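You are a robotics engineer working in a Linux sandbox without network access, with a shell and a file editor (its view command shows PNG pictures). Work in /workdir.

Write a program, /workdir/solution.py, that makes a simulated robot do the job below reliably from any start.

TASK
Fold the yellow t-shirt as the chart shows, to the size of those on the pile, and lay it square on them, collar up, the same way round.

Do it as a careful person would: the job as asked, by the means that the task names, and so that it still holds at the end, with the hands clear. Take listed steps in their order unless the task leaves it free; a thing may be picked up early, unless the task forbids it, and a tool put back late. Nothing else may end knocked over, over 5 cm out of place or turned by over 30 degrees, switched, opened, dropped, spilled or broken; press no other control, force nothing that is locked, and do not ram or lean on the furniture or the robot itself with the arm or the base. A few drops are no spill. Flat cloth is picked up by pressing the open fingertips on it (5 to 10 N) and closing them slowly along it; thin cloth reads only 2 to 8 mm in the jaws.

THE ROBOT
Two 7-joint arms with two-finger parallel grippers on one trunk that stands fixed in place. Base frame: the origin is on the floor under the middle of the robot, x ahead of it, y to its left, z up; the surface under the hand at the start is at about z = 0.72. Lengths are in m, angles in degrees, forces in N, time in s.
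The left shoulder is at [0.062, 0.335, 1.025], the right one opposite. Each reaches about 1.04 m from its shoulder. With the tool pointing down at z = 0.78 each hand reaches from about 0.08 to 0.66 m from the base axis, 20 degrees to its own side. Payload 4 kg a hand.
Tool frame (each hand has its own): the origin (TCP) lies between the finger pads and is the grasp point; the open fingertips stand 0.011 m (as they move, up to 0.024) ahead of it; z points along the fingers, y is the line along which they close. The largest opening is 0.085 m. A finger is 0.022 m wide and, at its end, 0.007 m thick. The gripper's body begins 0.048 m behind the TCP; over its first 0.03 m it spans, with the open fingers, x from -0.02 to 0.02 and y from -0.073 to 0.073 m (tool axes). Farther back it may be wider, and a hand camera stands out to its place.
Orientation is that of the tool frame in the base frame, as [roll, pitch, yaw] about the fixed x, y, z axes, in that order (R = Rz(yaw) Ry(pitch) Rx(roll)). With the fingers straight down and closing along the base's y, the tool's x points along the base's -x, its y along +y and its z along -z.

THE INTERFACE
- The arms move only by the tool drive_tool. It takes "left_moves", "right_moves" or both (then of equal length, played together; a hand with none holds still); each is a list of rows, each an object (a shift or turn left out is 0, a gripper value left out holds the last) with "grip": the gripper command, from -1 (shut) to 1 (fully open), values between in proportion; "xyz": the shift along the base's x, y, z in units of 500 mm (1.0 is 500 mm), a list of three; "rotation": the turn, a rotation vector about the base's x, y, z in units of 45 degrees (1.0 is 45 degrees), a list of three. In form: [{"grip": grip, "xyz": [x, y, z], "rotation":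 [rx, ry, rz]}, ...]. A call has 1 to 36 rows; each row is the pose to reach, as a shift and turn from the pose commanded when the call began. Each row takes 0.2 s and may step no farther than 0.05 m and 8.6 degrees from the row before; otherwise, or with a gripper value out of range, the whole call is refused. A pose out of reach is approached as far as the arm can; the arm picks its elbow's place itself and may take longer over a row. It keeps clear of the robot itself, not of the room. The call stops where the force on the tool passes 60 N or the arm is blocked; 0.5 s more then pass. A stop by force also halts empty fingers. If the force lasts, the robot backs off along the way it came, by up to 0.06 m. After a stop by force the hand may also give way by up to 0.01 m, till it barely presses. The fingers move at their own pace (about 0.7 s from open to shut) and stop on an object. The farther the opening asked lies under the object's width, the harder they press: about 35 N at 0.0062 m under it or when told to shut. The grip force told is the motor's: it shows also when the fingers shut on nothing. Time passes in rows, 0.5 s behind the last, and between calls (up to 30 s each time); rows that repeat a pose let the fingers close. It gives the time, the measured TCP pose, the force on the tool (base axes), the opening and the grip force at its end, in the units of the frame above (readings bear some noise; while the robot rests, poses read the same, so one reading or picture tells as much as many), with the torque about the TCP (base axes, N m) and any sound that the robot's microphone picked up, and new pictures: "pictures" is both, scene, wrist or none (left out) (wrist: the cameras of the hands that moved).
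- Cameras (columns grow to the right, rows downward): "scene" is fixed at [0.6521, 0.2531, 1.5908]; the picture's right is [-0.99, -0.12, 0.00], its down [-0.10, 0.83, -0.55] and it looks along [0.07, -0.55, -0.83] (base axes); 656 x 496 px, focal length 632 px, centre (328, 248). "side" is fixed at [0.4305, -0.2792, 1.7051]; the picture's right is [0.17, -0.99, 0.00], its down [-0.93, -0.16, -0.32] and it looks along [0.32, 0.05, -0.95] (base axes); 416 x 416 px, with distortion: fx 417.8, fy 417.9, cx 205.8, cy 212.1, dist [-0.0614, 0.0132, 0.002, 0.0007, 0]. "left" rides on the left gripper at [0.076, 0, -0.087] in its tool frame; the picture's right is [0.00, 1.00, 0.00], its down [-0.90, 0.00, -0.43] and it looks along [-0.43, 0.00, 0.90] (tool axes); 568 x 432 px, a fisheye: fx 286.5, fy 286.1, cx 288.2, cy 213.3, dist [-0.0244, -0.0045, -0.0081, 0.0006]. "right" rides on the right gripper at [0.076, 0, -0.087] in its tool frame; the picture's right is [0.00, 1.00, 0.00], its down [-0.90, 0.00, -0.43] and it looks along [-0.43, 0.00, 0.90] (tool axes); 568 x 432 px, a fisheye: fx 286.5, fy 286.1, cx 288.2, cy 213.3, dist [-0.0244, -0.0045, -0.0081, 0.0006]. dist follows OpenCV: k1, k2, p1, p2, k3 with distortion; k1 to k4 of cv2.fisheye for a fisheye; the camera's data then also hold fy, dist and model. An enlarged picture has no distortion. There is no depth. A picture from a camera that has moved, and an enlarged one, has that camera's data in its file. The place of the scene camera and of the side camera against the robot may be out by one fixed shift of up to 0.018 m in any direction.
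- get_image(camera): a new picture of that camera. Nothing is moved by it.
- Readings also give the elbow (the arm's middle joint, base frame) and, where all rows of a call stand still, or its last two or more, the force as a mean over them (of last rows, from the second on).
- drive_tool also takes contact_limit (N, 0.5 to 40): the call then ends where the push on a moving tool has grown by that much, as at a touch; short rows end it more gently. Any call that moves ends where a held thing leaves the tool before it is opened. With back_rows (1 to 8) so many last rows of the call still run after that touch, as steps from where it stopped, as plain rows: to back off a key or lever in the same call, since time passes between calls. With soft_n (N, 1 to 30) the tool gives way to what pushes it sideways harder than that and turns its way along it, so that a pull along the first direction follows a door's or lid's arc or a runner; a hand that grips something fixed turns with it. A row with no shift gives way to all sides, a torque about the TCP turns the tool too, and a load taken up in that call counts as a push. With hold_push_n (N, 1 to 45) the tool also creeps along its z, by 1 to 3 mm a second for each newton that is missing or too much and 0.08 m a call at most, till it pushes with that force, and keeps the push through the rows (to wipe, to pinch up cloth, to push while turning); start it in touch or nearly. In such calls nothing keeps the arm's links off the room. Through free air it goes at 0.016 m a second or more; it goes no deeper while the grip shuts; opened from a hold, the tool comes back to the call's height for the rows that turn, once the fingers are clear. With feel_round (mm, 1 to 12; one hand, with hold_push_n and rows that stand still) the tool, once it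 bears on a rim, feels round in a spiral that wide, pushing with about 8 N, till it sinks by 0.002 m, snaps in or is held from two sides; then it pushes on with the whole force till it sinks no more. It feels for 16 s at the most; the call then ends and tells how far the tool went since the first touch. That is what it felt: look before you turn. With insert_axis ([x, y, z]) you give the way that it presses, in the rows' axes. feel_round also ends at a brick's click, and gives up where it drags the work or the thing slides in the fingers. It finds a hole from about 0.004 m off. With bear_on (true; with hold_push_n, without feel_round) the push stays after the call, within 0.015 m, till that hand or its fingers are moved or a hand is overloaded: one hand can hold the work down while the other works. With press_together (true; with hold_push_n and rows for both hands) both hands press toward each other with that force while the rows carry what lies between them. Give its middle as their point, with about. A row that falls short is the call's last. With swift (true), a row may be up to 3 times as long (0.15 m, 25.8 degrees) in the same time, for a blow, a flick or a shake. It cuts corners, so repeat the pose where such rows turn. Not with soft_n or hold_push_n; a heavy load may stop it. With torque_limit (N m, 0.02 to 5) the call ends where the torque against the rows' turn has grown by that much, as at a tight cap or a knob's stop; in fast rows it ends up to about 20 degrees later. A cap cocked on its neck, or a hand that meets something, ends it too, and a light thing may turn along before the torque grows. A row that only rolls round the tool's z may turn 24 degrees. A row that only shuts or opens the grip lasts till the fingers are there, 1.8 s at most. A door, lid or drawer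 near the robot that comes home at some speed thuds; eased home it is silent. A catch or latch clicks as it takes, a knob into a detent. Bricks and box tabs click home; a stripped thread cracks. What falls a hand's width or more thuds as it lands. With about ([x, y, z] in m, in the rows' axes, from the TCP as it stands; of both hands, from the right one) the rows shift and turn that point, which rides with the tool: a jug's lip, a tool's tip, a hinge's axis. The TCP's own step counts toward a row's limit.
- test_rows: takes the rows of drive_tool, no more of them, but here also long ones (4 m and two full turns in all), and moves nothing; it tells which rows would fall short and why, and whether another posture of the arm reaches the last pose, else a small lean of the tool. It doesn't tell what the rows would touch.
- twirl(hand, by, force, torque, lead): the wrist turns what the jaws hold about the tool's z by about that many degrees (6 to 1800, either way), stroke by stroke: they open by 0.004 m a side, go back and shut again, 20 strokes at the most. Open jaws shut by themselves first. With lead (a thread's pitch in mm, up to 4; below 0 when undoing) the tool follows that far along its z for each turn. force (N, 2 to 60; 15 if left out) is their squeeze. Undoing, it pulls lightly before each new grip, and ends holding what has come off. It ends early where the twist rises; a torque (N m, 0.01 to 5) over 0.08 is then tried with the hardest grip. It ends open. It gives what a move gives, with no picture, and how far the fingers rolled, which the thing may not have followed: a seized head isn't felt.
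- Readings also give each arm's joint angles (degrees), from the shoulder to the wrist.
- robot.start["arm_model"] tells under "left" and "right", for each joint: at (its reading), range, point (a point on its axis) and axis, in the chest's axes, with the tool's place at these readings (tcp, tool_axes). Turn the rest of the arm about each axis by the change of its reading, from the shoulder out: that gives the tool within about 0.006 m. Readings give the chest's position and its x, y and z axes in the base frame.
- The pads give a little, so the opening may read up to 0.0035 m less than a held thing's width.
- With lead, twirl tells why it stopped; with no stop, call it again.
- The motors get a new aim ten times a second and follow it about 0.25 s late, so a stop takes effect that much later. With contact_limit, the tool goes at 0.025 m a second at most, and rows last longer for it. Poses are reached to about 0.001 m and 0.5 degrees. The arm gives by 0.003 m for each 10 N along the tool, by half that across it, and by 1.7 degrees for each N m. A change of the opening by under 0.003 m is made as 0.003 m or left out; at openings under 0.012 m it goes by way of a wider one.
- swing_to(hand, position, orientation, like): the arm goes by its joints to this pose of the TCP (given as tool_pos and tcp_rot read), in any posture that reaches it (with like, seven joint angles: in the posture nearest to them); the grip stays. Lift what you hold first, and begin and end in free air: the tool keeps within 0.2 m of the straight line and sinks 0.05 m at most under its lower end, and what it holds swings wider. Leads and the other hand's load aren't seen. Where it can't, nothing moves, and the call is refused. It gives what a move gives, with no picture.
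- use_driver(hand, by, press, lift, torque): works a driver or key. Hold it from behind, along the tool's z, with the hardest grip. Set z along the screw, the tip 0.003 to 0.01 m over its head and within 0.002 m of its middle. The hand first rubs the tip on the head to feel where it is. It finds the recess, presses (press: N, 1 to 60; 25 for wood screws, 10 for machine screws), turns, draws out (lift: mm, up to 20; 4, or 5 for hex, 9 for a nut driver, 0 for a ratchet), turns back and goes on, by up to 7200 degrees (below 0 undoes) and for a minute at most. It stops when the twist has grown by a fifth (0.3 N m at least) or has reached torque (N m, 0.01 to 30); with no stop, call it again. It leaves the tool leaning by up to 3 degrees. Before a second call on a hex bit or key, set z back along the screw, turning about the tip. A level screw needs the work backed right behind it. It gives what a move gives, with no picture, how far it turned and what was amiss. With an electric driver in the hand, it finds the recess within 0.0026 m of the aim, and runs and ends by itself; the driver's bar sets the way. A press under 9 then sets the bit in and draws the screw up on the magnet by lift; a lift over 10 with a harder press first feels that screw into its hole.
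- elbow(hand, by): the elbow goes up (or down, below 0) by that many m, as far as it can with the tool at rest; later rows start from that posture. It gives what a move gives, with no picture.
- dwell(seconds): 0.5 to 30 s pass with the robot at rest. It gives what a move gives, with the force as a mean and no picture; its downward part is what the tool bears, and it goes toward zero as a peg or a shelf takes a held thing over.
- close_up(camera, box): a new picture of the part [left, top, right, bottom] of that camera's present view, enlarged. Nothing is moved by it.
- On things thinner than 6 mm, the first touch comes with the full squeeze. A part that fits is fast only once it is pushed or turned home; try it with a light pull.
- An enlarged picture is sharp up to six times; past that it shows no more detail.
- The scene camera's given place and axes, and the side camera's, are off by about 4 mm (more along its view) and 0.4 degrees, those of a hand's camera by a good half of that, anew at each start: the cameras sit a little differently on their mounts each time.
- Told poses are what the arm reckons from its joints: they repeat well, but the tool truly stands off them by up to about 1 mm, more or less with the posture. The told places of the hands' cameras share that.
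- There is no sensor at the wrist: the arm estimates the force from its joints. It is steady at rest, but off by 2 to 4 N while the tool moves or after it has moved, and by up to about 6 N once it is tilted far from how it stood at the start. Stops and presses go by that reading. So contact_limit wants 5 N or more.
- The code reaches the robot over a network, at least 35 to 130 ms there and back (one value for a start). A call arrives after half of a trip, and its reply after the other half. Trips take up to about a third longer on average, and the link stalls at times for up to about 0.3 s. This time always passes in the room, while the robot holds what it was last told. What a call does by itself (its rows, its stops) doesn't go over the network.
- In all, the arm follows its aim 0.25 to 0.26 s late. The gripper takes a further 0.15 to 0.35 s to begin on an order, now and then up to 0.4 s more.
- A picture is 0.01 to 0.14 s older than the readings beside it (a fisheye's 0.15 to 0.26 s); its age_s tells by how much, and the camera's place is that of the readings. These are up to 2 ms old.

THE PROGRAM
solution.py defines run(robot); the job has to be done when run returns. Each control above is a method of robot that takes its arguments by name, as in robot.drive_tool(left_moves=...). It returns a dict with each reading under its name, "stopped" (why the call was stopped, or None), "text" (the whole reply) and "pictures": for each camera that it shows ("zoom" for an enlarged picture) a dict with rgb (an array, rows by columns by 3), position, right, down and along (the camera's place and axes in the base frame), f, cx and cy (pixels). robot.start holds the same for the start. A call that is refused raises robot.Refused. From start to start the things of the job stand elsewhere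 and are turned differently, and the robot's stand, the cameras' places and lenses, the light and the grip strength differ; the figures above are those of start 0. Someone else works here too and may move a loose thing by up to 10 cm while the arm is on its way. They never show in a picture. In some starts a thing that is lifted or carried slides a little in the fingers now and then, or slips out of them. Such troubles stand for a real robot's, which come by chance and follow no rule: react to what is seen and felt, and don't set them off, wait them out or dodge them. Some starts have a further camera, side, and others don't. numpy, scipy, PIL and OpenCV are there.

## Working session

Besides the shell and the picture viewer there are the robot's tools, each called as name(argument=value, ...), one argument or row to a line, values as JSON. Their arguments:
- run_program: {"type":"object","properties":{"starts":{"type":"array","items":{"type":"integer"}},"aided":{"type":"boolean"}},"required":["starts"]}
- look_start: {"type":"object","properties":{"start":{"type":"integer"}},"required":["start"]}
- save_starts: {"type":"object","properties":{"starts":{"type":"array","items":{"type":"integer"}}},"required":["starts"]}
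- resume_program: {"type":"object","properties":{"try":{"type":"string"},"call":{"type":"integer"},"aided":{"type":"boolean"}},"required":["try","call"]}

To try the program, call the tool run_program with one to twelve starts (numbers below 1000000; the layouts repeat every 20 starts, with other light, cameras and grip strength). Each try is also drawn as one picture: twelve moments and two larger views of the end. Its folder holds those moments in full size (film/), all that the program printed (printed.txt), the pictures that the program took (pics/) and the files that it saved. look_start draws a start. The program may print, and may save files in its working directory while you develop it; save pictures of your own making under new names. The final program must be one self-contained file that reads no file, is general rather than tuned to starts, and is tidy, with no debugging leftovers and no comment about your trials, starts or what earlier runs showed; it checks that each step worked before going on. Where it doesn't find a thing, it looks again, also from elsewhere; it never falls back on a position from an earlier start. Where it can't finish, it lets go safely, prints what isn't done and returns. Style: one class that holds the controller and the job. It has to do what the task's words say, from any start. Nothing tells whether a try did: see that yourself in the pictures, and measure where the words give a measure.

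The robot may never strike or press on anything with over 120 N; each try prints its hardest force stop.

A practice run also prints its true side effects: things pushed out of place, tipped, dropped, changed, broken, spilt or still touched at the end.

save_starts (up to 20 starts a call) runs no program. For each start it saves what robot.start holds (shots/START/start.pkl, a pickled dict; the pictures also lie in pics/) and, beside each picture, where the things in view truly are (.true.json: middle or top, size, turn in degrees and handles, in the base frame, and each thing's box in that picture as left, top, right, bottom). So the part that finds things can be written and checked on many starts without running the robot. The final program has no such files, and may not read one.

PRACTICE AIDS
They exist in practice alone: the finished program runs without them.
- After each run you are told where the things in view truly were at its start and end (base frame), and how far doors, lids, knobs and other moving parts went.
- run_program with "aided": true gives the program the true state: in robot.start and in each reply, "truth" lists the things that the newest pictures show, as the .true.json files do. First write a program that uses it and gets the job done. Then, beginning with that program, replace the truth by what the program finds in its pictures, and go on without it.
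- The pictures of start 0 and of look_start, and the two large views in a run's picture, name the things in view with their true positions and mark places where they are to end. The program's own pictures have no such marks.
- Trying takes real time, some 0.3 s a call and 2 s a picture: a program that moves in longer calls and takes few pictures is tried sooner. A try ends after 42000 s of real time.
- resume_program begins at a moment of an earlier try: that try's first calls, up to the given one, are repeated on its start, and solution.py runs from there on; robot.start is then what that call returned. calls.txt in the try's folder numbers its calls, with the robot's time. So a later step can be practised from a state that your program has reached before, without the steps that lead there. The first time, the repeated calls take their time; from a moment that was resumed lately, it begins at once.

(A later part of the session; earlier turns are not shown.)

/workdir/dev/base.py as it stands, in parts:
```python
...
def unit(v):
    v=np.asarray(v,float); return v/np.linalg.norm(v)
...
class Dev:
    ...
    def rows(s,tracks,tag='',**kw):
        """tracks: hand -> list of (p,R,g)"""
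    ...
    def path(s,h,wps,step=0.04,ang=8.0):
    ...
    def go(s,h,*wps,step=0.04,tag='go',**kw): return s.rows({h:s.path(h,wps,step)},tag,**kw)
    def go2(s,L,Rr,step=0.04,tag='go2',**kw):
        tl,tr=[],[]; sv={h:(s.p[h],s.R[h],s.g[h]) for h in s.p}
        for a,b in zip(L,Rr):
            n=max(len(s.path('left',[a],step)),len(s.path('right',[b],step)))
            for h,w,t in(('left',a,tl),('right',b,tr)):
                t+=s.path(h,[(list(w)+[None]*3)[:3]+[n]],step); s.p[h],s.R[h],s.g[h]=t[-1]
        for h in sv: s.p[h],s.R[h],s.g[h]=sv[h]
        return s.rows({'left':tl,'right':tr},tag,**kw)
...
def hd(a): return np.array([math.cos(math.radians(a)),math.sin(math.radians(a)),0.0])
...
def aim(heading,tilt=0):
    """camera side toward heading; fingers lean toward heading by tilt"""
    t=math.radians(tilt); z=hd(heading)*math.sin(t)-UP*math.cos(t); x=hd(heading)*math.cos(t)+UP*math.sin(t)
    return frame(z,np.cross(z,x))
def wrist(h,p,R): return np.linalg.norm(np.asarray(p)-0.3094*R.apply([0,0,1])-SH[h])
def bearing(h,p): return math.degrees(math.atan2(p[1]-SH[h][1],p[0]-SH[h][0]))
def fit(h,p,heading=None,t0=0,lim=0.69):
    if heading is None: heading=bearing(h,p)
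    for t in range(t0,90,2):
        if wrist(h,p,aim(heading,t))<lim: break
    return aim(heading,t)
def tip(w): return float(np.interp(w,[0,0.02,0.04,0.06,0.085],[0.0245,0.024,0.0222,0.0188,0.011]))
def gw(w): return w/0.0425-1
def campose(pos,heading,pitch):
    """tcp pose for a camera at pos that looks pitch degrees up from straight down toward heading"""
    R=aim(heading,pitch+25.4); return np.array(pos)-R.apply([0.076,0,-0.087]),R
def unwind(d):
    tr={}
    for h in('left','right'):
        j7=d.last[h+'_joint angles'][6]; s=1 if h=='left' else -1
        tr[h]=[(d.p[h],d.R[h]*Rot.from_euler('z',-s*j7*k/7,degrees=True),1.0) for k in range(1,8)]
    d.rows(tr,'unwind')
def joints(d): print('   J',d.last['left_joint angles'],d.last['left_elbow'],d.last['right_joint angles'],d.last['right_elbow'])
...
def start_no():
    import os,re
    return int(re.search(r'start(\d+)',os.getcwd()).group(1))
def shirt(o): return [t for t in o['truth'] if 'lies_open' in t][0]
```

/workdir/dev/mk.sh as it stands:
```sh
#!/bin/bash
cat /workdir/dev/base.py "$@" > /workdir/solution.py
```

```bash
cd /workdir; cat > dev/mont.py <<'E'
import sys,glob,cv2,numpy as np,os
def mont(files,out,cols=4,w=480,labels=None):
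    ims=[]
    for i,f in enumerate(files):
        im=cv2.imread(f) if isinstance(f,str) else f
        h=int(w*0.78); s=min(w/im.shape[1],h/im.shape[0]); im=cv2.resize(im,None,fx=s,fy=s,interpolation=cv2.INTER_AREA if s<1 else cv2.INTER_CUBIC)
        c=np.zeros((h,w,3),np.uint8); c[:min(h,im.shape[0]),:min(w,im.shape[1])]=im[:h,:w]
        t=labels[i] if labels else f.replace('runs/','').replace('/pics','').replace('.png','')
        cv2.putText(c,t,(3,14),0,0.45,(0,0,0),3); cv2.putText(c,t,(3,14),0,0.45,(255,255,255),1); ims.append(c)
    while len(ims)%cols: ims.append(np.zeros_like(ims[0]))
    cv2.imwrite(out,np.vstack([np.hstack(ims[i:i+cols]) for i in range(0,len(ims),cols)]))
if __name__=='__main__':
    mont(sys.argv[4:],sys.argv[1],int(sys.argv[2]),int(sys.argv[3]))
E
python3 dev/mont.py pics/a.png 4 480 $(for s in 7 27 47; do ls runs/004_start$s/pics/*.png | grep -v 000_; done) $(ls runs/004_start67/pics/*.png | grep -v 000_ | tail -4); grep -h -E '^(down|shut)' runs/004_start67/printed.txt
```

```text
down [12 rows 48.5s] t=5.6 stop None | left p[0.6749, 0.1333, 0.7458] r[179.5, -12.3, 0.1] F[-0.6, 0.2, 9.9] w0.0507 gf2.4
shut [9 rows 856.0s] t=13.8 stop None | left p[0.6744, 0.1324, 0.7496] r[179.4, -12.3, -0.1] F[1.4, -1.5, 6.4] w0.0085 gf5.2
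down [14 rows 222.3s] t=17.7 stop None | right p[0.7283, -0.0601, 0.7447] r[-179.9, -8.2, 19.8] F[-2.1, -1.6, 6.8] w0.0503 gf1.2
shut [9 rows 133.1s] t=21.3 stop None | right p[0.7282, -0.059, 0.7485] r[-179.9, -8.1, 20.0] F[-0.3, 0.5, 5.1] w0.0041 gf33.9
```

View /workdir/pics/a.png

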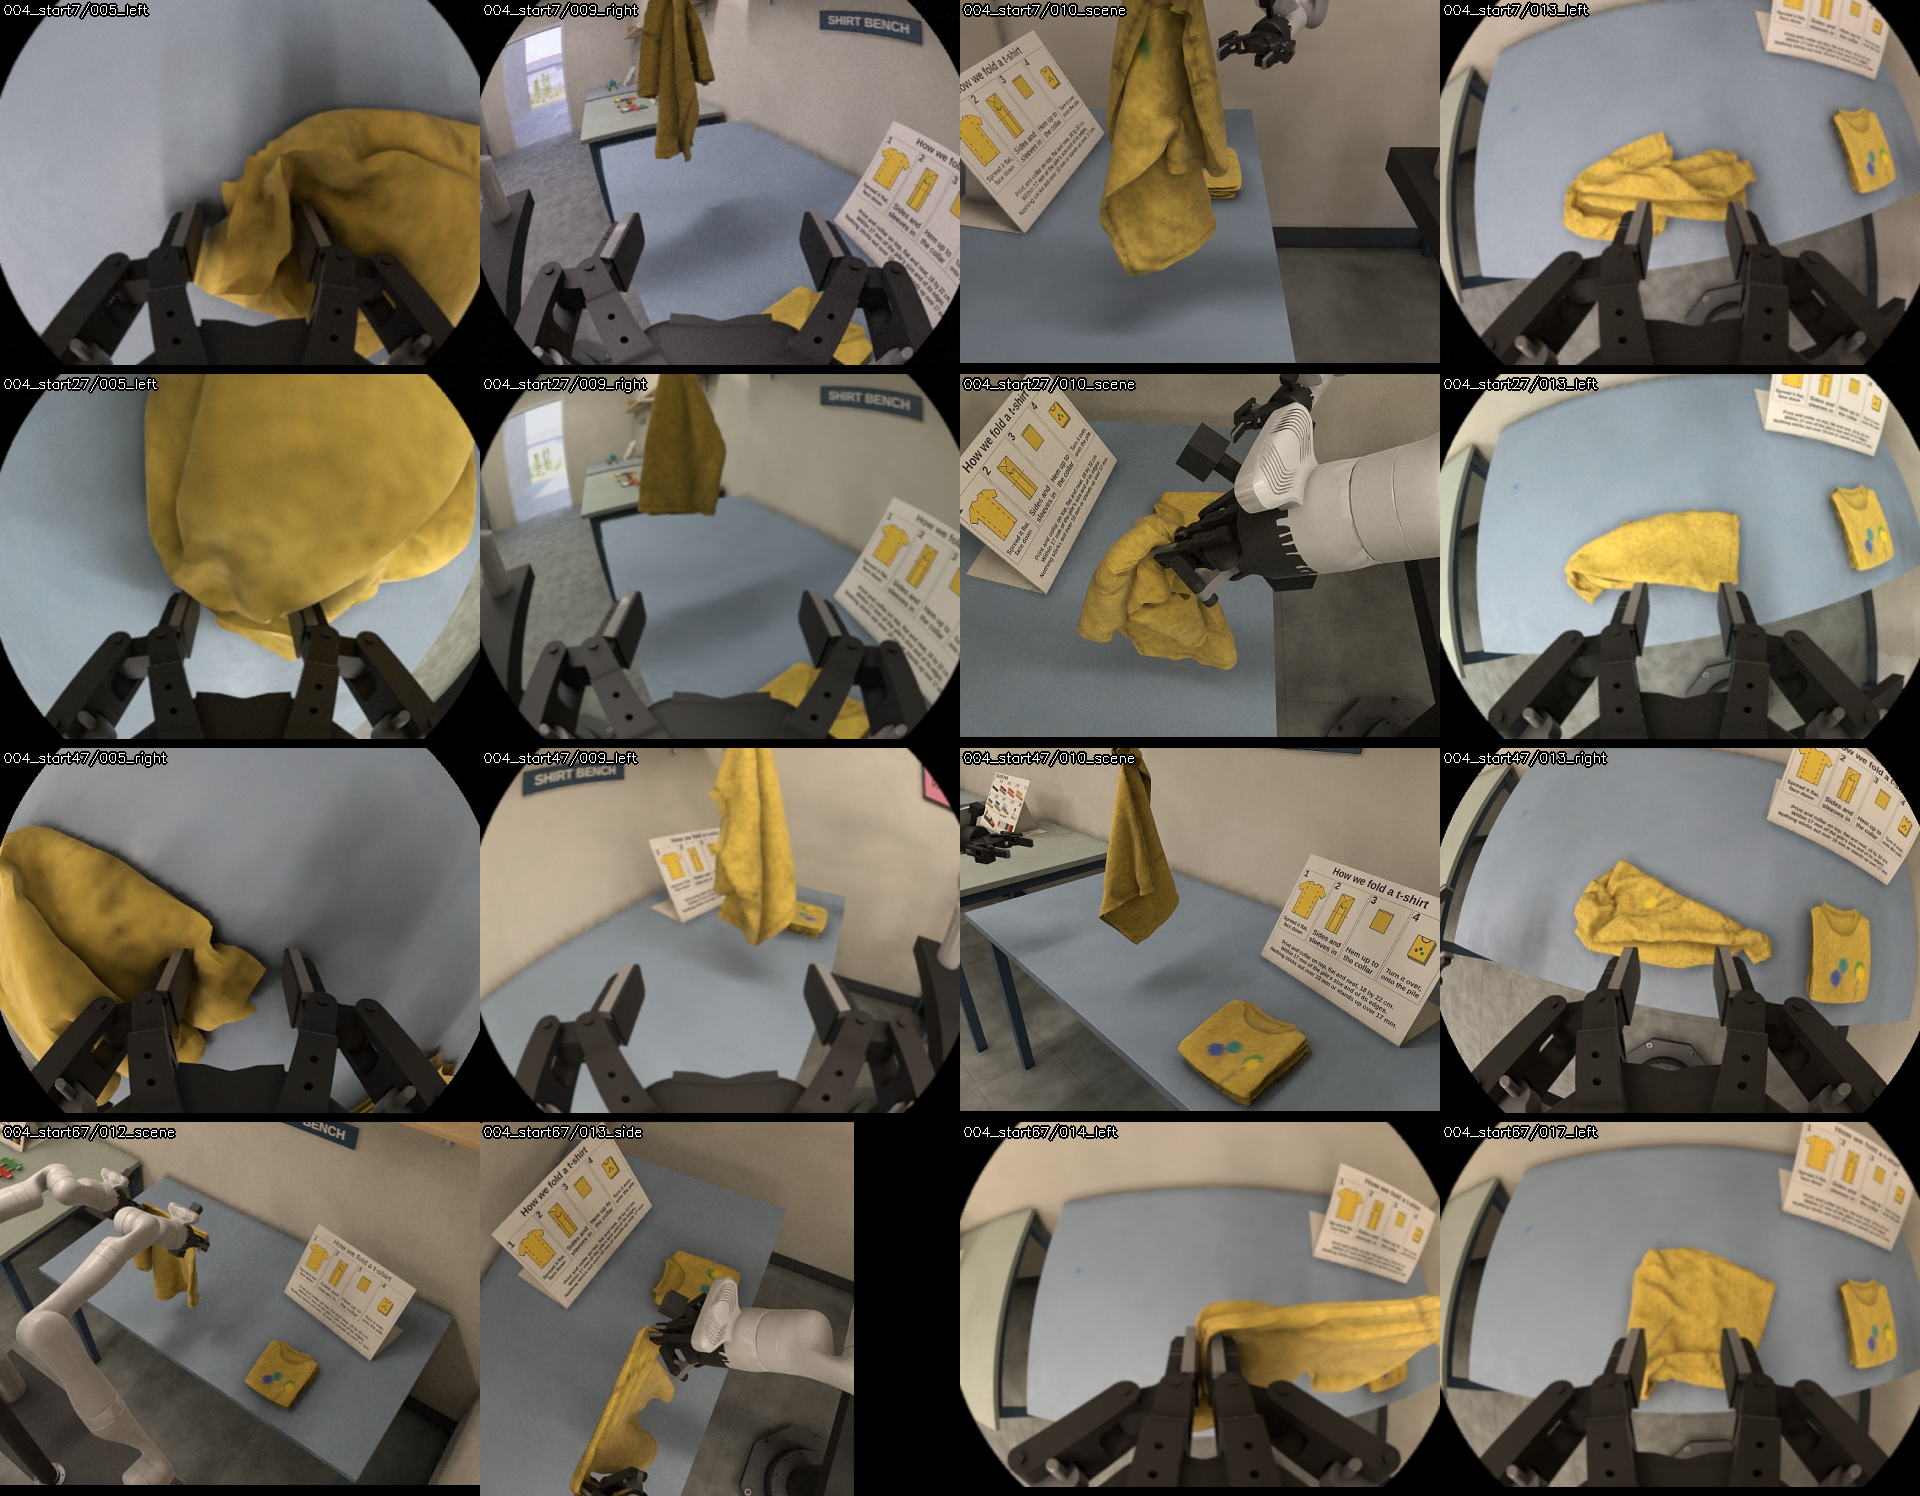

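```bash
cd /workdir; cat > solution.py <<'E'
import time
def run(robot):
    a=time.strftime('%H:%M:%S'); time.sleep(20); robot.dwell(seconds=0.5)
    print(a,time.strftime('%H:%M:%S'))
E
```

```text
(no output)
```

resume_program(
  try="004_start0",
  call=1,
)

```text
start 0: the program ran to its end; ended at 24 s after 1 calls; force stops 0; side effects: none; picture: runs/005_start0/film.png
truly, at the start (base frame, m): yellow t-shirt middle [0.665, -0.122, 0.746], its own corners (two of the hem, then the upper outer ends) [[0.681, -0.131, 0.721], [0.656, -0.069, 0.721], [0.64, -0.03, 0.725], [0.719, -0.205, 0.721]], the middle of its top edge [0.682, -0.008, 0.721], 24% lying open; folded yellow t-shirt middle [0.693, -0.445, 0.751], turned -105.0 degrees; folded yellow t-shirt middle [0.701, -0.457, 0.73], turned -107.0 degrees
truly, at the end (base frame, m): yellow t-shirt middle [0.665, -0.122, 0.746], its own corners (two of the hem, then the upper outer ends) [[0.681, -0.131, 0.721], [0.656, -0.069, 0.721], [0.64, -0.03, 0.725], [0.719, -0.205, 0.721]], the middle of its top edge [0.682, -0.008, 0.721], 24% lying open; folded yellow t-shirt middle [0.693, -0.445, 0.751], turned -105.0 degrees; folded yellow t-shirt middle [0.701, -0.457, 0.73], turned -107.0 degrees
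01:04:39 01:06:13
```

resume_program(
  try="004_start0",
  call=1,
)

```text
start 0: the program ran to its end; ended at 24 s after 1 calls; force stops 0; side effects: none; picture: runs/006_start0/film.png
truly, at the start (base frame, m): yellow t-shirt middle [0.665, -0.122, 0.746], its own corners (two of the hem, then the upper outer ends) [[0.681, -0.131, 0.721], [0.656, -0.069, 0.721], [0.64, -0.03, 0.725], [0.719, -0.205, 0.721]], the middle of its top edge [0.682, -0.008, 0.721], 24% lying open; folded yellow t-shirt middle [0.693, -0.445, 0.751], turned -105.0 degrees; folded yellow t-shirt middle [0.701, -0.457, 0.73], turned -107.0 degrees
truly, at the end (base frame, m): yellow t-shirt middle [0.665, -0.122, 0.746], its own corners (two of the hem, then the upper outer ends) [[0.681, -0.131, 0.721], [0.656, -0.069, 0.721], [0.64, -0.03, 0.725], [0.719, -0.205, 0.721]], the middle of its top edge [0.682, -0.008, 0.721], 24% lying open; folded yellow t-shirt middle [0.693, -0.445, 0.751], turned -105.0 degrees; folded yellow t-shirt middle [0.701, -0.457, 0.73], turned -107.0 degrees
01:07:33 01:09:03
```

```bash
cd /workdir; cat > dev/e3.py <<'E'

LOG=open('log.txt','w')
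import builtins
def print(*a,**k): builtins.print(*a,file=LOG,flush=True)
def wrap(a): return (a+180)%360-180
def ang(v): return math.degrees(math.atan2(v[1],v[0]))
def P(xy,z): return np.array([xy[0],xy[1],z])
def orient(h,xy,close,t0=0):
    hs=[ang(close)+90,ang(close)-90]; b=bearing(h,xy)
    hh=min(hs,key=lambda a:abs(wrap(a-b)))
    R0=aim(hh,0)
    for t in range(t0,66,2):
        R=aim(hh,t)
        if wrist(h,P(xy,0.72)-R.apply([0,0,0.024]),R)<0.695: break
    return R
def tcp(xy,R,w,dz): return P(xy,0.72+abs(R.apply([1,0,0])[2])*0.011+dz)-R.apply([0,0,1])*tip(w)
def multi(d,W,step=0.04,tag='',**kw):
    if len(W)==2: return d.go2(W['left'],W['right'],step=step,tag=tag,**kw)
    (h,w),=W.items(); return d.go(h,*w,step=step,tag=tag,**kw)
def truth(d,cam):
    o=d.r.get_image(camera=cam); T=[t for t in o['truth'] if 'lies_open' in t]
    T=T[0] if T else None; print('TRUTH',cam,T); return T
def pinch(d,G,style,dz,w):
    """G: hand -> (xy,R,shift)"""
    for att in range(2):
        multi(d,{h:[(tcp(xy,R,w,0.08),R,gw(w)),(tcp(xy,R,w,0.015),R,gw(w)),(tcp(xy,R,w,dz),R,gw(w),2)] for h,(xy,R,sh) in G.items()},0.048,'down')
        if style==0:
            tr={h:[(tcp(xy+sh*min(1,k/2),R,0,dz)+[0,0,0.0012*(k%2)],R,-1) for k in range(1,5)] for h,(xy,R,sh) in G.items()}
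        else:
            n=4
            tr={h:[(tcp(xy+sh*min(1,k/n),R,w*max(0,1-k/n),dz)+R.apply([0.0015*(k%2),0,0])*[1,1,0],R,gw(w*max(0,1-k/n))) for k in range(1,n+3)] for h,(xy,R,sh) in G.items()}
        d.rows(tr,'shut')
        if all(d.last[h+'_grip_width']>0.0012 for h in G): return True
        print('MISS'); style=1; dz-=0.002; w=0.045
        multi(d,{h:[(d.p[h]+[0,0,0.03],None,gw(w),3)] for h in G},tag='again')
    return False
def look(d,h,xy,zoom=False):
    o='left' if h=='right' else 'right'; s=1 if o=='left' else -1
    W={h:[(d.p[h]+[0,0,0.1],None,0.5),campose([xy[0]-0.16,xy[1],1.2],0,10)+(1.0,)],o:[(d.p[o]+[0,0,0.1 if d.p[o][2]<0.95 else 0],None,0.5),([0.5,xy[1]+s*0.36,1.08],aim(0,25),1.0)]}
    multi(d,W,0.049,'look'); joints(d); T=truth(d,h)
    if zoom:
        d.r.close_up(camera=h,box=[134,10,434,260])
    return T
def fold(d,G,Q,style,dz,w,apex,n=None):
    pinch(d,G,style,dz,w)
    W={}
    for h,(xy,R,sh) in G.items():
        q=Q[h]; xy=xy+sh; L=np.linalg.norm(q-xy); n=max(5,int(L/0.028)+2); W[h]=[]
        R1=R if wrist(h,tcp(q,R,0,0),R)<0.7 else orient(h,q,R.apply([0,1,0]))
        sl=Slerp([0,1],Rot.concatenate([R,R1]))
        for k in range(1,n+1):
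            a=math.pi*k/n; f=0.5*(k/n)+0.5*(1-math.cos(a))/2
            W[h].append((tcp(xy+(q-xy)*f,sl(f),0,0.010*k/n+apex*math.sin(a)),sl(f),-1))
        W[h]+=[(tcp(q,R1,0,0.010+0.0015*k),R1,gw(0.03)) for k in range(1,4)]+[(tcp(q,R1,0,0.04),R1,gw(0.03)),(tcp(q,R1,0,0.08),R1,gw(0.03))]
    m=max(len(t) for t in W.values())
    d.rows(W,'fold'); 
def run(robot):
    v=start_no()//20; print('WALL',time.strftime('%H:%M:%S'),v)
    d=Dev(robot); T=shirt(robot.start); pile=max([t for t in robot.start['truth'] if t['name'].startswith('folded')] or [dict(centre=[0.645,-0.344,0.751],yaw=-88)],key=lambda t:t['centre'][2])
    style=v%2; dz=[0.001,0.001,0.003,0.003,0.001,0.001,0.002,0.002][v]; w=[0.04,0.04,0.04,0.04,0.03,0.03,0.03,0.03][v]
    unwind(d); Z=np.zeros(2)
    if v<2:
        R=aim(0,0); ww=[0.0,0.04][v]
        d.go('left',(tcp([0.58,0.33],R,ww,0.03),R,gw(ww)))
        for z in (0.006,0.003,0.0,-0.003,-0.006): d.go('left',(tcp([0.58,0.33],R,ww,z),R,gw(ww),2),tag='touch %.3f cmd %.4f'%(z,tcp([0,0],R,ww,z)[2]))
        d.go('left',(d.p['left']+[0,0,0.15],))
    neck=np.array(T['neck'][:2])+[0.002,-0.008]; slv=np.array(T['corners'][3][:2])+[-0.010,0.010]
    pinch(d,{'left':(neck,aim(0,10),Z),'right':(slv,fit('right',P(slv,0.74),20),Z)},style,dz,0.045)
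    yc=0.08; s=0.115
    def pair(x,z,t,g=None,s_=None): return [([x,yc+k*(s_ or s),z],aim(0,t),g) for k in(1,-1)]
    def seq(*ps,step=0.045,tag='',**kw): return d.go2([p[0] for p in ps],[p[1] for p in ps],step=step,tag=tag,**kw)
    seq(pair(0.72,0.92,25,None,0.11),pair(0.80,1.13,45),pair(0.79,1.06,45),pair(0.53,0.77,12),pair(0.525,0.765,12,gw(0.04)),pair(0.52,0.768,12,gw(0.04)),pair(0.515,0.772,12,gw(0.04)),tag='lay1')
    T=look(d,'left',[0.66,yc],True)
    H=sorted([np.array(p[:2]) for p in T['own_corners'][:2]],key=lambda p:-p[1]); e=unit(H[0]-H[1]); nrm=np.array([e[1],-e[0]])
    if np.linalg.norm(H[0]-H[1])<0.15 or nrm[0]<0.5: return
    gl=H[0]-e*0.016-nrm*0.014; gr=H[1]+e*0.016-nrm*0.014
    pinch(d,{'left':(gl,orient('left',gl,e),Z),'right':(gr,orient('right',gr,e),Z)},style,dz,w)
    s=np.linalg.norm(gl-gr)/2-0.01
    seq(pair(0.72,0.92,30),pair(0.62,1.18,45),tag='lift')
    seq(pair(0.62,1.18,45,None,s+0.04),contact_limit=5,tag='stretch')
    s=(d.last['left_tool_pos'][1]-d.last['right_tool_pos'][1])/2-0.004; print('S',s)
    truth(d,'scene')
    end=lambda x,k,t:[pair(x,0.752,t),pair(x+k*0.002,0.752,t,gw(0.03)),pair(x+k*0.004,0.753,t,gw(0.03)),pair(x+k*0.012,0.756,t,gw(0.03)),pair(x+k*0.03,0.78,t,gw(0.03))]
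    if v in(0,1,4): seq(pair(0.43,1.17,25),pair(0.43,1.03,20),pair(0.60,0.86,25),pair(0.80,0.77,36),*end(0.90,1,42),tag='lay2 edge')
    elif v in(2,5,6): seq(pair(0.48,1.17,30),pair(0.52,1.10,30),pair(0.84,0.79,40),*end(0.90,1,42),tag='lay2 away')
    else: seq(pair(0.90,1.17,70),pair(0.90,1.09,62),pair(0.56,0.78,14),*end(0.51,-1,12),tag='lay2 toward')
    T=look(d,'left',[0.70,yc],True)
    if T['lies_open']<0.7: return
    H=[np.array(p[:2]) for p in T['own_corners'][:2]]; S=[np.array(p[:2]) for p in T['own_corners'][2:]]; N=np.array(T['neck'][:2])
    o=(H[0]+H[1])/2; a=unit(N-o); b=np.array([-a[1],a[0]])
    if b[1]<0: b=-b
    for sg,h in((1,'left'),(-1,'right')):
        Hh=max([np.array(p[:2]) for p in T['own_corners'][:2]],key=lambda p:sg*p@b); Ss=max([np.array(p[:2]) for p in T['own_corners'][2:]],key=lambda p:sg*p@b)
        mirror=lambda p:p-2*b*((p-o)@b-sg*0.088)
        ps=Ss-sg*b*0.025-a*0.025; ph=Hh-sg*b*0.012+a*0.03
        jobs=[(ps,0.075),(ph,0.035)]
        if v in(1,5,7): jobs=jobs[::-1]
        for i,(p,apex) in enumerate(jobs):
            if i:
                T=look(d,h,[0.70,yc])
                if apex<0.05:
                    H2=max([np.array(x[:2]) for x in T['own_corners'][:2]],key=lambda x:sg*x@b); q=mirror(p); p=p+H2-Hh
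                else:
                    S2=max([np.array(x[:2]) for x in T['own_corners'][2:]],key=lambda x:sg*x@b); q=mirror(p); p=p+S2-Ss
            else: q=mirror(p)
            fold(d,{h:(p,orient(h,p,b),Z)},{h:q},style,dz,w,apex)
        T=look(d,h,[0.70,yc])
    top=N+a*0.02
    if v in(0,2,3,5):
        G={h:(o+a*0.015+sg*b*0.065,) for h,sg in(('left',1),('right',-1))}
        G={h:(g[0],aim(ang(b)-90-sg*12,38 if g[0][0]>0.7 else 10),Z) for (h,g),sg in zip(G.items(),(1,-1))}
        G={h:(xy,Rot.from_rotvec(np.append(b*0+[1,0],0)*math.radians(-sg*0))*R,z) for (h,(xy,R,z)),sg in zip(G.items(),(1,-1))}
        G={h:(xy+sg*b*0.012,R,z) for (h,(xy,R,z)),sg in zip(G.items(),(1,-1))}
        fold(d,G,{h:top-a*0.015+sg*b*0.077 for h,sg in(('left',1),('right',-1))},style,dz+0.001,w,0.12)
    else:
        p=o+a*0.015; fold(d,{'left':(p,orient('left',p,b),Z)},{'left':top-a*0.015},style,dz,w,0.12)
    T=look(d,'right',[0.66,yc],True)
    if a[0]>0: return
    N=np.array(T['neck'][:2]); p=N-a*0.008; R=aim(ang(a)-90,0)
    pinch(d,{'right':(p,R,Z)},1,0.003,0.07)
    c=np.array(pile['centre'][:2]); u=hd(pile['yaw']+90)[:2]; R=aim(pile['yaw']+180,0)
    d.go('right',(P(p-a*0.08,0.86),),(P(p-a*0.16,1.02),),(P(c-u*0.14,1.02),R),tag='carry'); truth(d,'scene'); truth(d,'side')
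    d.go('right',(P(c-u*0.115,0.97),),(P(c+u*0.075,0.80),),(P(c+u*0.08,0.798),None,gw(0.035),3),(P(c+u*0.14,0.805),None,None,3),step=0.03,tag='place')
    look(d,'right',c+[0.06,0],True)
    print('WALL',time.strftime('%H:%M:%S'))
E
dev/mk.sh dev/e3.py
cat > dev/stub.py <<'E'
import sys,os,pickle,numpy as np,math,json
from scipy.spatial.transform import Rotation as Rot
sys.path.insert(0,'/workdir')
class Stub:
    class Refused(Exception): pass
    def __init__(s):
        s.start=pickle.load(open('/workdir/shots/7/start.pkl','rb')); s.start['truth']=json.load(open('/workdir/shots/7/pics/000_scene.true.json'))['things']
        s.o=dict(s.start); s.k=0
    def drive_tool(s,**a):
        n=0
        for h in('left','right'):
            if h+'_moves' not in a: continue
            p=np.array(s.o[h+'_tool_pos']); R=Rot.from_euler('xyz',s.o[h+'_tcp_rot'],degrees=True); lp,lr=p,R
            for r in a[h+'_moves']:
                q=p+np.array(r['xyz'])*0.5; Q=Rot.from_rotvec(np.array(r['rotation'])*math.pi/4)*R
                rv=(lr.inv()*Q).as_rotvec(); lim=24 if np.linalg.norm(rv[:2])<1e-3 else 8.6
                assert np.linalg.norm(q-lp)<=0.05 and np.degrees(np.linalg.norm(rv))<=lim,(np.linalg.norm(q-lp),np.degrees(rv)); assert -1<=r['grip']<=1
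                w=np.linalg.norm(q-0.3094*Q.apply([0,0,1])-[0.06,0.33 if h=='left' else -0.33,1.025])
                if w>0.72: print('far',h,q.round(3),round(w,3))
                lp,lr=q,Q
            s.o[h+'_tool_pos']=lp.round(4).tolist(); s.o[h+'_tcp_rot']=lr.as_euler('xyz',degrees=True).round(2).tolist(); s.o[h+'_grip_width']=0.004; n=len(a[h+'_moves'])
        s.o['clock']+=0.6+0.2*n; return dict(s.o)
    def get_image(s,camera):
        s.k+=1
        if s.k==1: T=dict(own_corners=[[0.739,-0.07,0],[0.80,0.19,0]],lies_open=.5)
        elif s.flip: T=dict(own_corners=[[0.5,-0.06,0],[0.5,0.22,0],[0.86,0.31,0],[0.86,-0.15,0]],neck=[0.9,0.08,0],lies_open=.9)
        else: T=dict(own_corners=[[0.91,-0.06,0],[0.91,0.22,0],[0.55,0.31,0],[0.55,-0.15,0]],neck=[0.5,0.08,0],lies_open=.9)
        return dict(truth=[T])
    def close_up(s,**k): pass
for v in range(8):
    os.makedirs(f'/tmp/x_start{7+20*v}',exist_ok=True); os.chdir(f'/tmp/x_start{7+20*v}')
    import solution; r=Stub(); r.flip=v in(3,7); solution.run(r); print(v,r.o['clock'])
E
python3 dev/stub.py
```

```text
far right [0.62  0.08  0.924] 0.725
far right [0.636 0.08  0.956] 0.747
far right [0.652 0.08  0.988] 0.77
far right [0.668 0.08  1.02 ] 0.794
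far right [0.654 0.044 1.02 ] 0.766
far right [0.641 0.009 1.02 ] 0.738
far right [ 0.785 -0.339  0.805] 0.73
far right [ 0.785 -0.339  0.838] 0.735
far right [ 0.785 -0.339  0.872] 0.742
far right [ 0.785 -0.339  0.905] 0.749
far right [ 0.766 -0.339  0.919] 0.723
0 112.59999999999998
far right [0.62  0.08  0.924] 0.725
far right [0.636 0.08  0.956] 0.747
far right [0.652 0.08  0.988] 0.77
far right [0.668 0.08  1.02 ] 0.794
far right [0.655 0.044 1.02 ] 0.766
far right [0.641 0.009 1.02 ] 0.738
far right [ 0.785 -0.339  0.805] 0.731
far right [ 0.785 -0.339  0.838] 0.735
far right [ 0.785 -0.339  0.872] 0.742
far right [ 0.785 -0.339  0.905] 0.749
far right [ 0.766 -0.339  0.919] 0.723
1 115.59999999999995
far right [0.62  0.08  0.924] 0.725
far right [0.636 0.08  0.956] 0.747
far right [0.652 0.08  0.988] 0.77
far right [0.668 0.08  1.02 ] 0.794
far right [0.654 0.044 1.02 ] 0.766
far right [0.641 0.009 1.02 ] 0.738
far right [ 0.785 -0.339  0.805] 0.73
far right [ 0.785 -0.339  0.838] 0.735
far right [ 0.785 -0.339  0.872] 0.742
far right [ 0.785 -0.339  0.905] 0.749
far right [ 0.766 -0.339  0.919] 0.723
2 103.19999999999997
3 86.59999999999998
far right [0.62  0.08  0.924] 0.725
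far right [0.636 0.08  0.956] 0.747
far right [0.652 0.08  0.988] 0.77
far right [0.668 0.08  1.02 ] 0.794
far right [0.654 0.044 1.02 ] 0.766
far right [0.641 0.009 1.02 ] 0.738
far right [ 0.785 -0.339  0.805] 0.73
far right [ 0.785 -0.339  0.838] 0.735
far right [ 0.785 -0.339  0.872] 0.742
far right [ 0.785 -0.339  0.905] 0.749
far right [ 0.766 -0.339  0.919] 0.723
4 104.39999999999998
far right [0.62  0.08  0.924] 0.725
far right [0.636 0.08  0.956] 0.747
far right [0.652 0.08  0.988] 0.77
far right [0.668 0.08  1.02 ] 0.794
far right [0.655 0.044 1.02 ] 0.766
far right [0.641 0.008 1.02 ] 0.738
far right [ 0.785 -0.339  0.805] 0.731
far right [ 0.785 -0.339  0.838] 0.735
far right [ 0.785 -0.339  0.872] 0.742
far right [ 0.785 -0.339  0.905] 0.749
far right [ 0.766 -0.34   0.919] 0.723
5 105.39999999999996
far right [0.62  0.08  0.924] 0.725
far right [0.636 0.08  0.956] 0.747
far right [0.652 0.08  0.988] 0.77
far right [0.668 0.08  1.02 ] 0.794
far right [0.654 0.044 1.02 ] 0.766
far right [0.641 0.009 1.02 ] 0.738
far right [ 0.785 -0.339  0.805] 0.73
far right [ 0.785 -0.339  0.838] 0.735
far right [ 0.785 -0.339  0.872] 0.742
far right [ 0.785 -0.339  0.905] 0.749
far right [ 0.766 -0.339  0.919] 0.723
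6 103.39999999999998
7 87.79999999999997
```

```bash
cd /workdir; python3 - <<'E'
s=open('dev/e3.py').read()
s=s.replace("""    if T['lies_open']<0.7: return
""","""    if T['lies_open']<0.6: return
    if v in(3,7):
        N=np.array(T['neck'][:2]); a=unit(N-np.mean(T['own_corners'][:2],0)[:2]); e=np.array([-a[1],a[0]]); k=0.13 if v==3 else 0.10
        gl=N+e*k-a*0.02; gr=N-e*k-a*0.02
        pinch(d,{'left':(gl,orient('left',gl,e),Z),'right':(gr,orient('right',gr,e),Z)},style,dz,w)
        s=k-0.014
        seq(pair(0.80,0.92,40),pair(0.86,1.18,70),pair(0.90,1.16,70),pair(0.90,1.09,62),pair(0.57,0.78,14),*end(0.52,-1,12),tag='lay3 toward')
        T=look(d,'left',[0.70,yc],True)
        if T['lies_open']<0.6: return
""")
s=s.replace("R=aim(pile['yaw']+180,0)","R=Rot.from_euler('y',-14,degrees=True)*aim(pile['yaw']+180,0)")
s=s.replace("(P(p-a*0.08,0.86),),(P(p-a*0.16,1.02),),","(P(p-a*0.05,0.84),),(P(p-a*0.06+[0,-0.05],0.99),),")
open('dev/e3.py','w').write(s)
s=open('dev/stub.py').read().replace("elif s.flip:","elif s.flip and s.k<4:").replace("if s.k==1: T","if s.k<=2: T")
open('dev/stub.py','w').write(s)
E
dev/mk.sh dev/e3.py; python3 dev/stub.py | sort | uniq -c
```

```text
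      1 0 111.59999999999998
      1 1 114.59999999999995
      1 2 102.19999999999997
      1 3 119.79999999999994
      1 4 103.39999999999998
      1 5 104.39999999999996
      1 6 102.39999999999998
      1 7 119.59999999999994
```

run_program(
  starts=[7,27,47,67,87,107,127,147],
  aided=true,
)

```text
start 7: the program ran to its end; ended at 130 s after 61 calls; force stops 0; side effects: none; picture: runs/007_start7/film.png
truly, at the start (base frame, m): yellow t-shirt middle [0.659, 0.033, 0.746], its own corners (two of the hem, then the upper outer ends) [[0.675, 0.024, 0.721], [0.651, 0.086, 0.721], [0.635, 0.125, 0.725], [0.712, -0.05, 0.721]], the middle of its top edge [0.676, 0.147, 0.721], 24% lying open; folded yellow t-shirt middle [0.645, -0.344, 0.751], turned -88.0 degrees; folded yellow t-shirt middle [0.656, -0.351, 0.73], turned -90.0 degrees
truly, at the end (base frame, m): yellow t-shirt middle [0.663, -0.352, 0.777], its own corners (two of the hem, then the upper outer ends) [[0.627, -0.442, 0.723], [0.688, -0.351, 0.78], [0.628, -0.206, 0.734], [0.617, -0.411, 0.788]], the middle of its top edge [0.751, -0.352, 0.776], 27% lying open; folded yellow t-shirt middle [0.645, -0.344, 0.751], turned -88.0 degrees; folded yellow t-shirt middle [0.656, -0.351, 0.73], turned -90.0 degrees; folding chart middle [1.011, -0.372, 0.853], turned -101.0 degrees

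start 27: the program crashed; ended at 87 s after 35 calls; force stops 0; side effects: none; picture: runs/007_start27/film.png
truly, at the start (base frame, m): yellow t-shirt middle [0.659, 0.033, 0.746], its own corners (two of the hem, then the upper outer ends) [[0.675, 0.024, 0.721], [0.651, 0.086, 0.721], [0.635, 0.125, 0.725], [0.712, -0.05, 0.721]], the middle of its top edge [0.676, 0.147, 0.721], 24% lying open; folded yellow t-shirt middle [0.645, -0.344, 0.751], turned -88.0 degrees; folded yellow t-shirt middle [0.656, -0.351, 0.73], turned -90.0 degrees
truly, at the end (base frame, m): yellow t-shirt middle [0.792, 0.089, 0.731], its own corners (two of the hem, then the upper outer ends) [[0.945, 0.043, 0.725], [0.956, 0.196, 0.722], [0.711, 0.17, 0.726], [0.669, -0.05, 0.728]], the middle of its top edge [0.592, 0.08, 0.743], 56% lying open; folded yellow t-shirt middle [0.645, -0.344, 0.751], turned -88.0 degrees; folded yellow t-shirt middle [0.656, -0.351, 0.73], turned -90.0 degrees; folding chart middle [1.011, -0.372, 0.853], turned -101.0 degrees
Traceback (most recent call last):
  File "solution.py", line 218, in run
    fold(d,{h:(p,orient(h,p,b),Z)},{h:q},style,dz,w,apex)
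    ~~~~^^^^^^^^^^^^^^^^^^^^^^^^^^^^^^^^^^^^^^^^^^^^^^^^^
  File "solution.py", line 149, in fold
    pinch(d,G,style,dz,w)
    ~~~~~^^^^^^^^^^^^^^^^
  File "solution.py", line 136, in pinch
    d.rows(tr,'shut')
    ~~~~~~^^^^^^^^^^^
  File "solution.py", line 39, in rows
    s.last=s.r.drive_tool(**a,**kw); s.n+=1
           ~~~~~~~~~~~~~~^^^^^^^^^^
Refused: row 1 steps farther than a row can; nothing moved

start 47: the program crashed; ended at 115 s after 48 calls; force stops 0; side effects: none; picture: runs/007_start47/film.png
truly, at the start (base frame, m): yellow t-shirt middle [0.659, 0.033, 0.746], its own corners (two of the hem, then the upper outer ends) [[0.675, 0.024, 0.721], [0.651, 0.086, 0.721], [0.635, 0.125, 0.725], [0.712, -0.05, 0.721]], the middle of its top edge [0.676, 0.147, 0.721], 24% lying open; folded yellow t-shirt middle [0.645, -0.344, 0.751], turned -88.0 degrees; folded yellow t-shirt middle [0.656, -0.351, 0.73], turned -90.0 degrees
truly, at the end (base frame, m): yellow t-shirt middle [0.796, 0.087, 0.731], its own corners (two of the hem, then the upper outer ends) [[0.934, -0.073, 0.722], [0.939, 0.069, 0.723], [0.725, 0.149, 0.728], [0.684, -0.042, 0.723]], the middle of its top edge [0.639, 0.209, 0.728], 55% lying open
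Traceback (most recent call last):
  File "solution.py", line 232, in run
    pinch(d,{'right':(p,R,Z)},1,0.003,0.07)
    ~~~~~^^^^^^^^^^^^^^^^^^^^^^^^^^^^^^^^^^
  File "solution.py", line 136, in pinch
    d.rows(tr,'shut')
    ~~~~~~^^^^^^^^^^^
  File "solution.py", line 39, in rows
    s.last=s.r.drive_tool(**a,**kw); s.n+=1
           ~~~~~~~~~~~~~~^^^^^^^^^^
Refused: row 1 steps farther than a row can; nothing moved

start 67: the program ran to its end; ended at 39 s after 16 calls; force stops 0; side effects: none; picture: runs/007_start67/film.png
truly, at the start (base frame, m): yellow t-shirt middle [0.659, 0.033, 0.746], its own corners (two of the hem, then the upper outer ends) [[0.675, 0.024, 0.721], [0.651, 0.086, 0.721], [0.635, 0.125, 0.725], [0.712, -0.05, 0.721]], the middle of its top edge [0.676, 0.147, 0.721], 24% lying open; folded yellow t-shirt middle [0.645, -0.344, 0.751], turned -88.0 degrees; folded yellow t-shirt middle [0.656, -0.351, 0.73], turned -90.0 degrees
truly, at the end (base frame, m): yellow t-shirt middle [0.603, 0.101, 0.732], its own corners (two of the hem, then the upper outer ends) [[0.546, 0.008, 0.726], [0.52, 0.144, 0.743], [0.621, 0.237, 0.731], [0.744, -0.066, 0.723]], the middle of its top edge [0.778, 0.173, 0.727], 53% lying open; folded yellow t-shirt middle [0.645, -0.344, 0.751], turned -88.0 degrees; folded yellow t-shirt middle [0.656, -0.351, 0.73], turned -90.0 degrees

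start 87: the program crashed; ended at 64 s after 28 calls; force stops 0; side effects: none; picture: runs/007_start87/film.png
truly, at the start (base frame, m): yellow t-shirt middle [0.659, 0.033, 0.746], its own corners (two of the hem, then the upper outer ends) [[0.675, 0.024, 0.721], [0.651, 0.086, 0.721], [0.635, 0.125, 0.725], [0.712, -0.05, 0.721]], the middle of its top edge [0.676, 0.147, 0.721], 24% lying open; folded yellow t-shirt middle [0.645, -0.344, 0.751], turned -88.0 degrees; folded yellow t-shirt middle [0.656, -0.351, 0.73], turned -90.0 degrees
truly, at the end (base frame, m): yellow t-shirt middle [0.732, 0.217, 0.733], its own corners (two of the hem, then the upper outer ends) [[0.895, 0.125, 0.722], [0.872, 0.2, 0.723], [0.622, 0.19, 0.73], [0.626, 0.1, 0.734]], the middle of its top edge [0.556, 0.234, 0.722], 42% lying open; folded yellow t-shirt middle [0.645, -0.344, 0.751], turned -88.0 degrees; folded yellow t-shirt middle [0.656, -0.351, 0.73], turned -90.0 degrees
Traceback (most recent call last):
  File "solution.py", line 218, in run
    fold(d,{h:(p,orient(h,p,b),Z)},{h:q},style,dz,w,apex)
    ~~~~^^^^^^^^^^^^^^^^^^^^^^^^^^^^^^^^^^^^^^^^^^^^^^^^^
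  File "solution.py", line 149, in fold
    pinch(d,G,style,dz,w)
    ~~~~~^^^^^^^^^^^^^^^^
  File "solution.py", line 136, in pinch
    d.rows(tr,'shut')
    ~~~~~~^^^^^^^^^^^
  File "solution.py", line 39, in rows
    s.last=s.r.drive_tool(**a,**kw); s.n+=1
           ~~~~~~~~~~~~~~^^^^^^^^^^
Refused: row 1 steps farther than a row can; nothing moved

start 107: the program ran to its end; ended at 122 s after 51 calls; force stops 0; side effects: none; picture: runs/007_start107/film.png
truly, at the start (base frame, m): yellow t-shirt middle [0.659, 0.033, 0.746], its own corners (two of the hem, then the upper outer ends) [[0.675, 0.024, 0.721], [0.651, 0.086, 0.721], [0.635, 0.125, 0.725], [0.712, -0.05, 0.721]], the middle of its top edge [0.676, 0.147, 0.721], 24% lying open; folded yellow t-shirt middle [0.645, -0.344, 0.751], turned -88.0 degrees; folded yellow t-shirt middle [0.656, -0.351, 0.73], turned -90.0 degrees
truly, at the end (base frame, m): yellow t-shirt middle [0.639, -0.313, 0.783], its own corners (two of the hem, then the upper outer ends) [[0.67, -0.364, 0.778], [0.676, -0.245, 0.772], [0.532, -0.29, 0.803], [0.62, -0.245, 0.77]], the middle of its top edge [0.521, -0.361, 0.752], 25% lying open; folded yellow t-shirt middle [0.645, -0.344, 0.751], turned -88.0 degrees; folded yellow t-shirt middle [0.656, -0.351, 0.73], turned -90.0 degrees; folding chart middle [1.011, -0.372, 0.853], turned -101.0 degrees

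start 127: the program ran to its end; ended at 16 s after 7 calls; force stops 0; side effects: none; picture: runs/007_start127/film.png
truly, at the start (base frame, m): yellow t-shirt middle [0.659, 0.033, 0.746], its own corners (two of the hem, then the upper outer ends) [[0.675, 0.024, 0.721], [0.651, 0.086, 0.721], [0.635, 0.125, 0.725], [0.712, -0.05, 0.721]], the middle of its top edge [0.676, 0.147, 0.721], 24% lying open; folded yellow t-shirt middle [0.645, -0.344, 0.751], turned -88.0 degrees; folded yellow t-shirt middle [0.656, -0.351, 0.73], turned -90.0 degrees
truly, at the end (base frame, m): yellow t-shirt middle [0.629, 0.091, 0.734], its own corners (two of the hem, then the upper outer ends) [[0.717, -0.045, 0.722], [0.777, 0.076, 0.722], [0.651, 0.185, 0.726], [0.523, -0.046, 0.721]], the middle of its top edge [0.538, 0.19, 0.746], 57% lying open; folded yellow t-shirt middle [0.645, -0.344, 0.751], turned -88.0 degrees; folded yellow t-shirt middle [0.656, -0.351, 0.73], turned -90.0 degrees

start 147: the program ran to its end; ended at 39 s after 16 calls; force stops 0; side effects: none; picture: runs/007_start147/film.png
truly, at the start (base frame, m): yellow t-shirt middle [0.659, 0.033, 0.746], its own corners (two of the hem, then the upper outer ends) [[0.675, 0.024, 0.721], [0.651, 0.086, 0.721], [0.635, 0.125, 0.725], [0.712, -0.05, 0.721]], the middle of its top edge [0.676, 0.147, 0.721], 24% lying open; folded yellow t-shirt middle [0.645, -0.344, 0.751], turned -88.0 degrees; folded yellow t-shirt middle [0.656, -0.351, 0.73], turned -90.0 degrees
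truly, at the end (base frame, m): yellow t-shirt middle [0.619, 0.074, 0.73], its own corners (two of the hem, then the upper outer ends) [[0.564, -0.022, 0.736], [0.546, 0.195, 0.731], [0.707, 0.234, 0.73], [0.734, -0.113, 0.726]], the middle of its top edge [0.798, 0.109, 0.725], 56% lying open; folded yellow t-shirt middle [0.645, -0.344, 0.751], turned -88.0 degrees; folded yellow t-shirt middle [0.656, -0.351, 0.73], turned -90.0 degrees
```

```bash
cd /workdir; for s in 7 27 47 67 87 107 127 147; do echo == $s $(ls -l --time-style=+%H:%M runs/007_start$s/log.txt | awk '{print $6}'); ls runs/007_start$s/pics/*.png | grep -v 000_ | xargs -n1 basename | tr '\n' ' '; echo; done
grep -E '^touch' runs/007_start7/log.txt runs/007_start27/log.txt -h | sed -E 's/r\[[^]]*\]//' | cut -c1-130
python3 - <<'E'
import cv2,glob,sys
sys.path.insert(0,'dev'); from mont import mont
fs=[]
for s in (7,27,47,67,87,107,127,147):
    z=sorted(glob.glob(f'runs/007_start{s}/pics/*.png')); z=[f for f in z if '000_' not in f]
    zz=[f for f in z if 'zoom' in f][:2]; fs+=zz
mont(fs,'pics/a.png',4,480)
E
```

```text
== 7 01:51
016_left.png 017_zoom.png 024_scene.png 029_left.png 030_zoom.png 036_left.png 043_left.png 050_right.png 060_right.png 067_right.png 068_zoom.png 073_scene.png 074_side.png 078_right.png 079_zoom.png 
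== 27 01:41
017_left.png 018_zoom.png 025_scene.png 030_left.png 031_zoom.png 038_left.png 045_left.png 
== 47 01:43
008_left.png 009_zoom.png 016_scene.png 021_left.png 022_zoom.png 029_left.png 036_left.png 043_right.png 050_right.png 062_right.png 063_zoom.png 
== 67 01:33
008_left.png 009_zoom.png 016_scene.png 020_left.png 021_zoom.png 
== 87 01:41
008_left.png 009_zoom.png 016_scene.png 020_left.png 021_zoom.png 028_left.png 034_left.png 
== 107 01:48
008_left.png 009_zoom.png 016_scene.png 021_left.png 022_zoom.png 029_left.png 035_left.png 042_right.png 049_right.png 056_right.png 057_zoom.png 062_scene.png 063_side.png 067_right.png 068_zoom.png 
== 127 01:21
008_left.png 009_zoom.png 
== 147 01:30
008_left.png 009_zoom.png 016_scene.png 020_left.png 021_zoom.png 
touch 0.006 cmd 0.7505 [2 rows 4.2s] t=5.8 stop None | left p[0.5804, 0.3306, 0.7506]  F[1.1, -1.0, -0.3] w0.0 gf32.3
touch 0.003 cmd 0.7475 [2 rows 4.7s] t=6.8 stop None | left p[0.58, 0.3302, 0.7476]  F[1.0, 0.0, -0.6] w0.0 gf32.2
touch 0.000 cmd 0.7445 [2 rows 4.0s] t=7.7 stop None | left p[0.58, 0.3302, 0.7444]  F[2.0, -0.9, -0.9] w0.0 gf32.4
touch -0.003 cmd 0.7415 [2 rows 4.2s] t=8.7 stop None | left p[0.5802, 0.3301, 0.7439]  F[0.8, -0.5, 2.9] w0.0 gf32.2
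touch -0.006 cmd 0.7385 [2 rows 4.3s] t=9.6 stop None | left p[0.5802, 0.3301, 0.7439]  F[-1.0, -0.4, 8.7] w0.0 gf31.8
touch 0.006 cmd 0.7482 [2 rows 4.6s] t=6.5 stop None | left p[0.5803, 0.3304, 0.7481]  F[-1.7, -0.4, 0.5] w0.0396 gf0.1
touch 0.003 cmd 0.7452 [2 rows 3.7s] t=7.5 stop None | left p[0.5801, 0.3303, 0.7446]  F[0.3, 0.7, 1.1] w0.0396 gf0.1
touch 0.000 cmd 0.7422 [2 rows 3.9s] t=8.5 stop None | left p[0.5803, 0.3302, 0.7426]  F[0.8, 0.7, 2.6] w0.0401 gf0.5
touch -0.003 cmd 0.7392 [2 rows 3.7s] t=9.5 stop None | left p[0.5803, 0.33, 0.7425]  F[-0.6, 0.3, 7.8] w0.0401 gf0.8
touch -0.006 cmd 0.7362 [2 rows 3.7s] t=10.6 stop None | left p[0.5803, 0.3301, 0.7424]  F[-2.6, 0.6, 14.0] w0.0401 gf1.1
```

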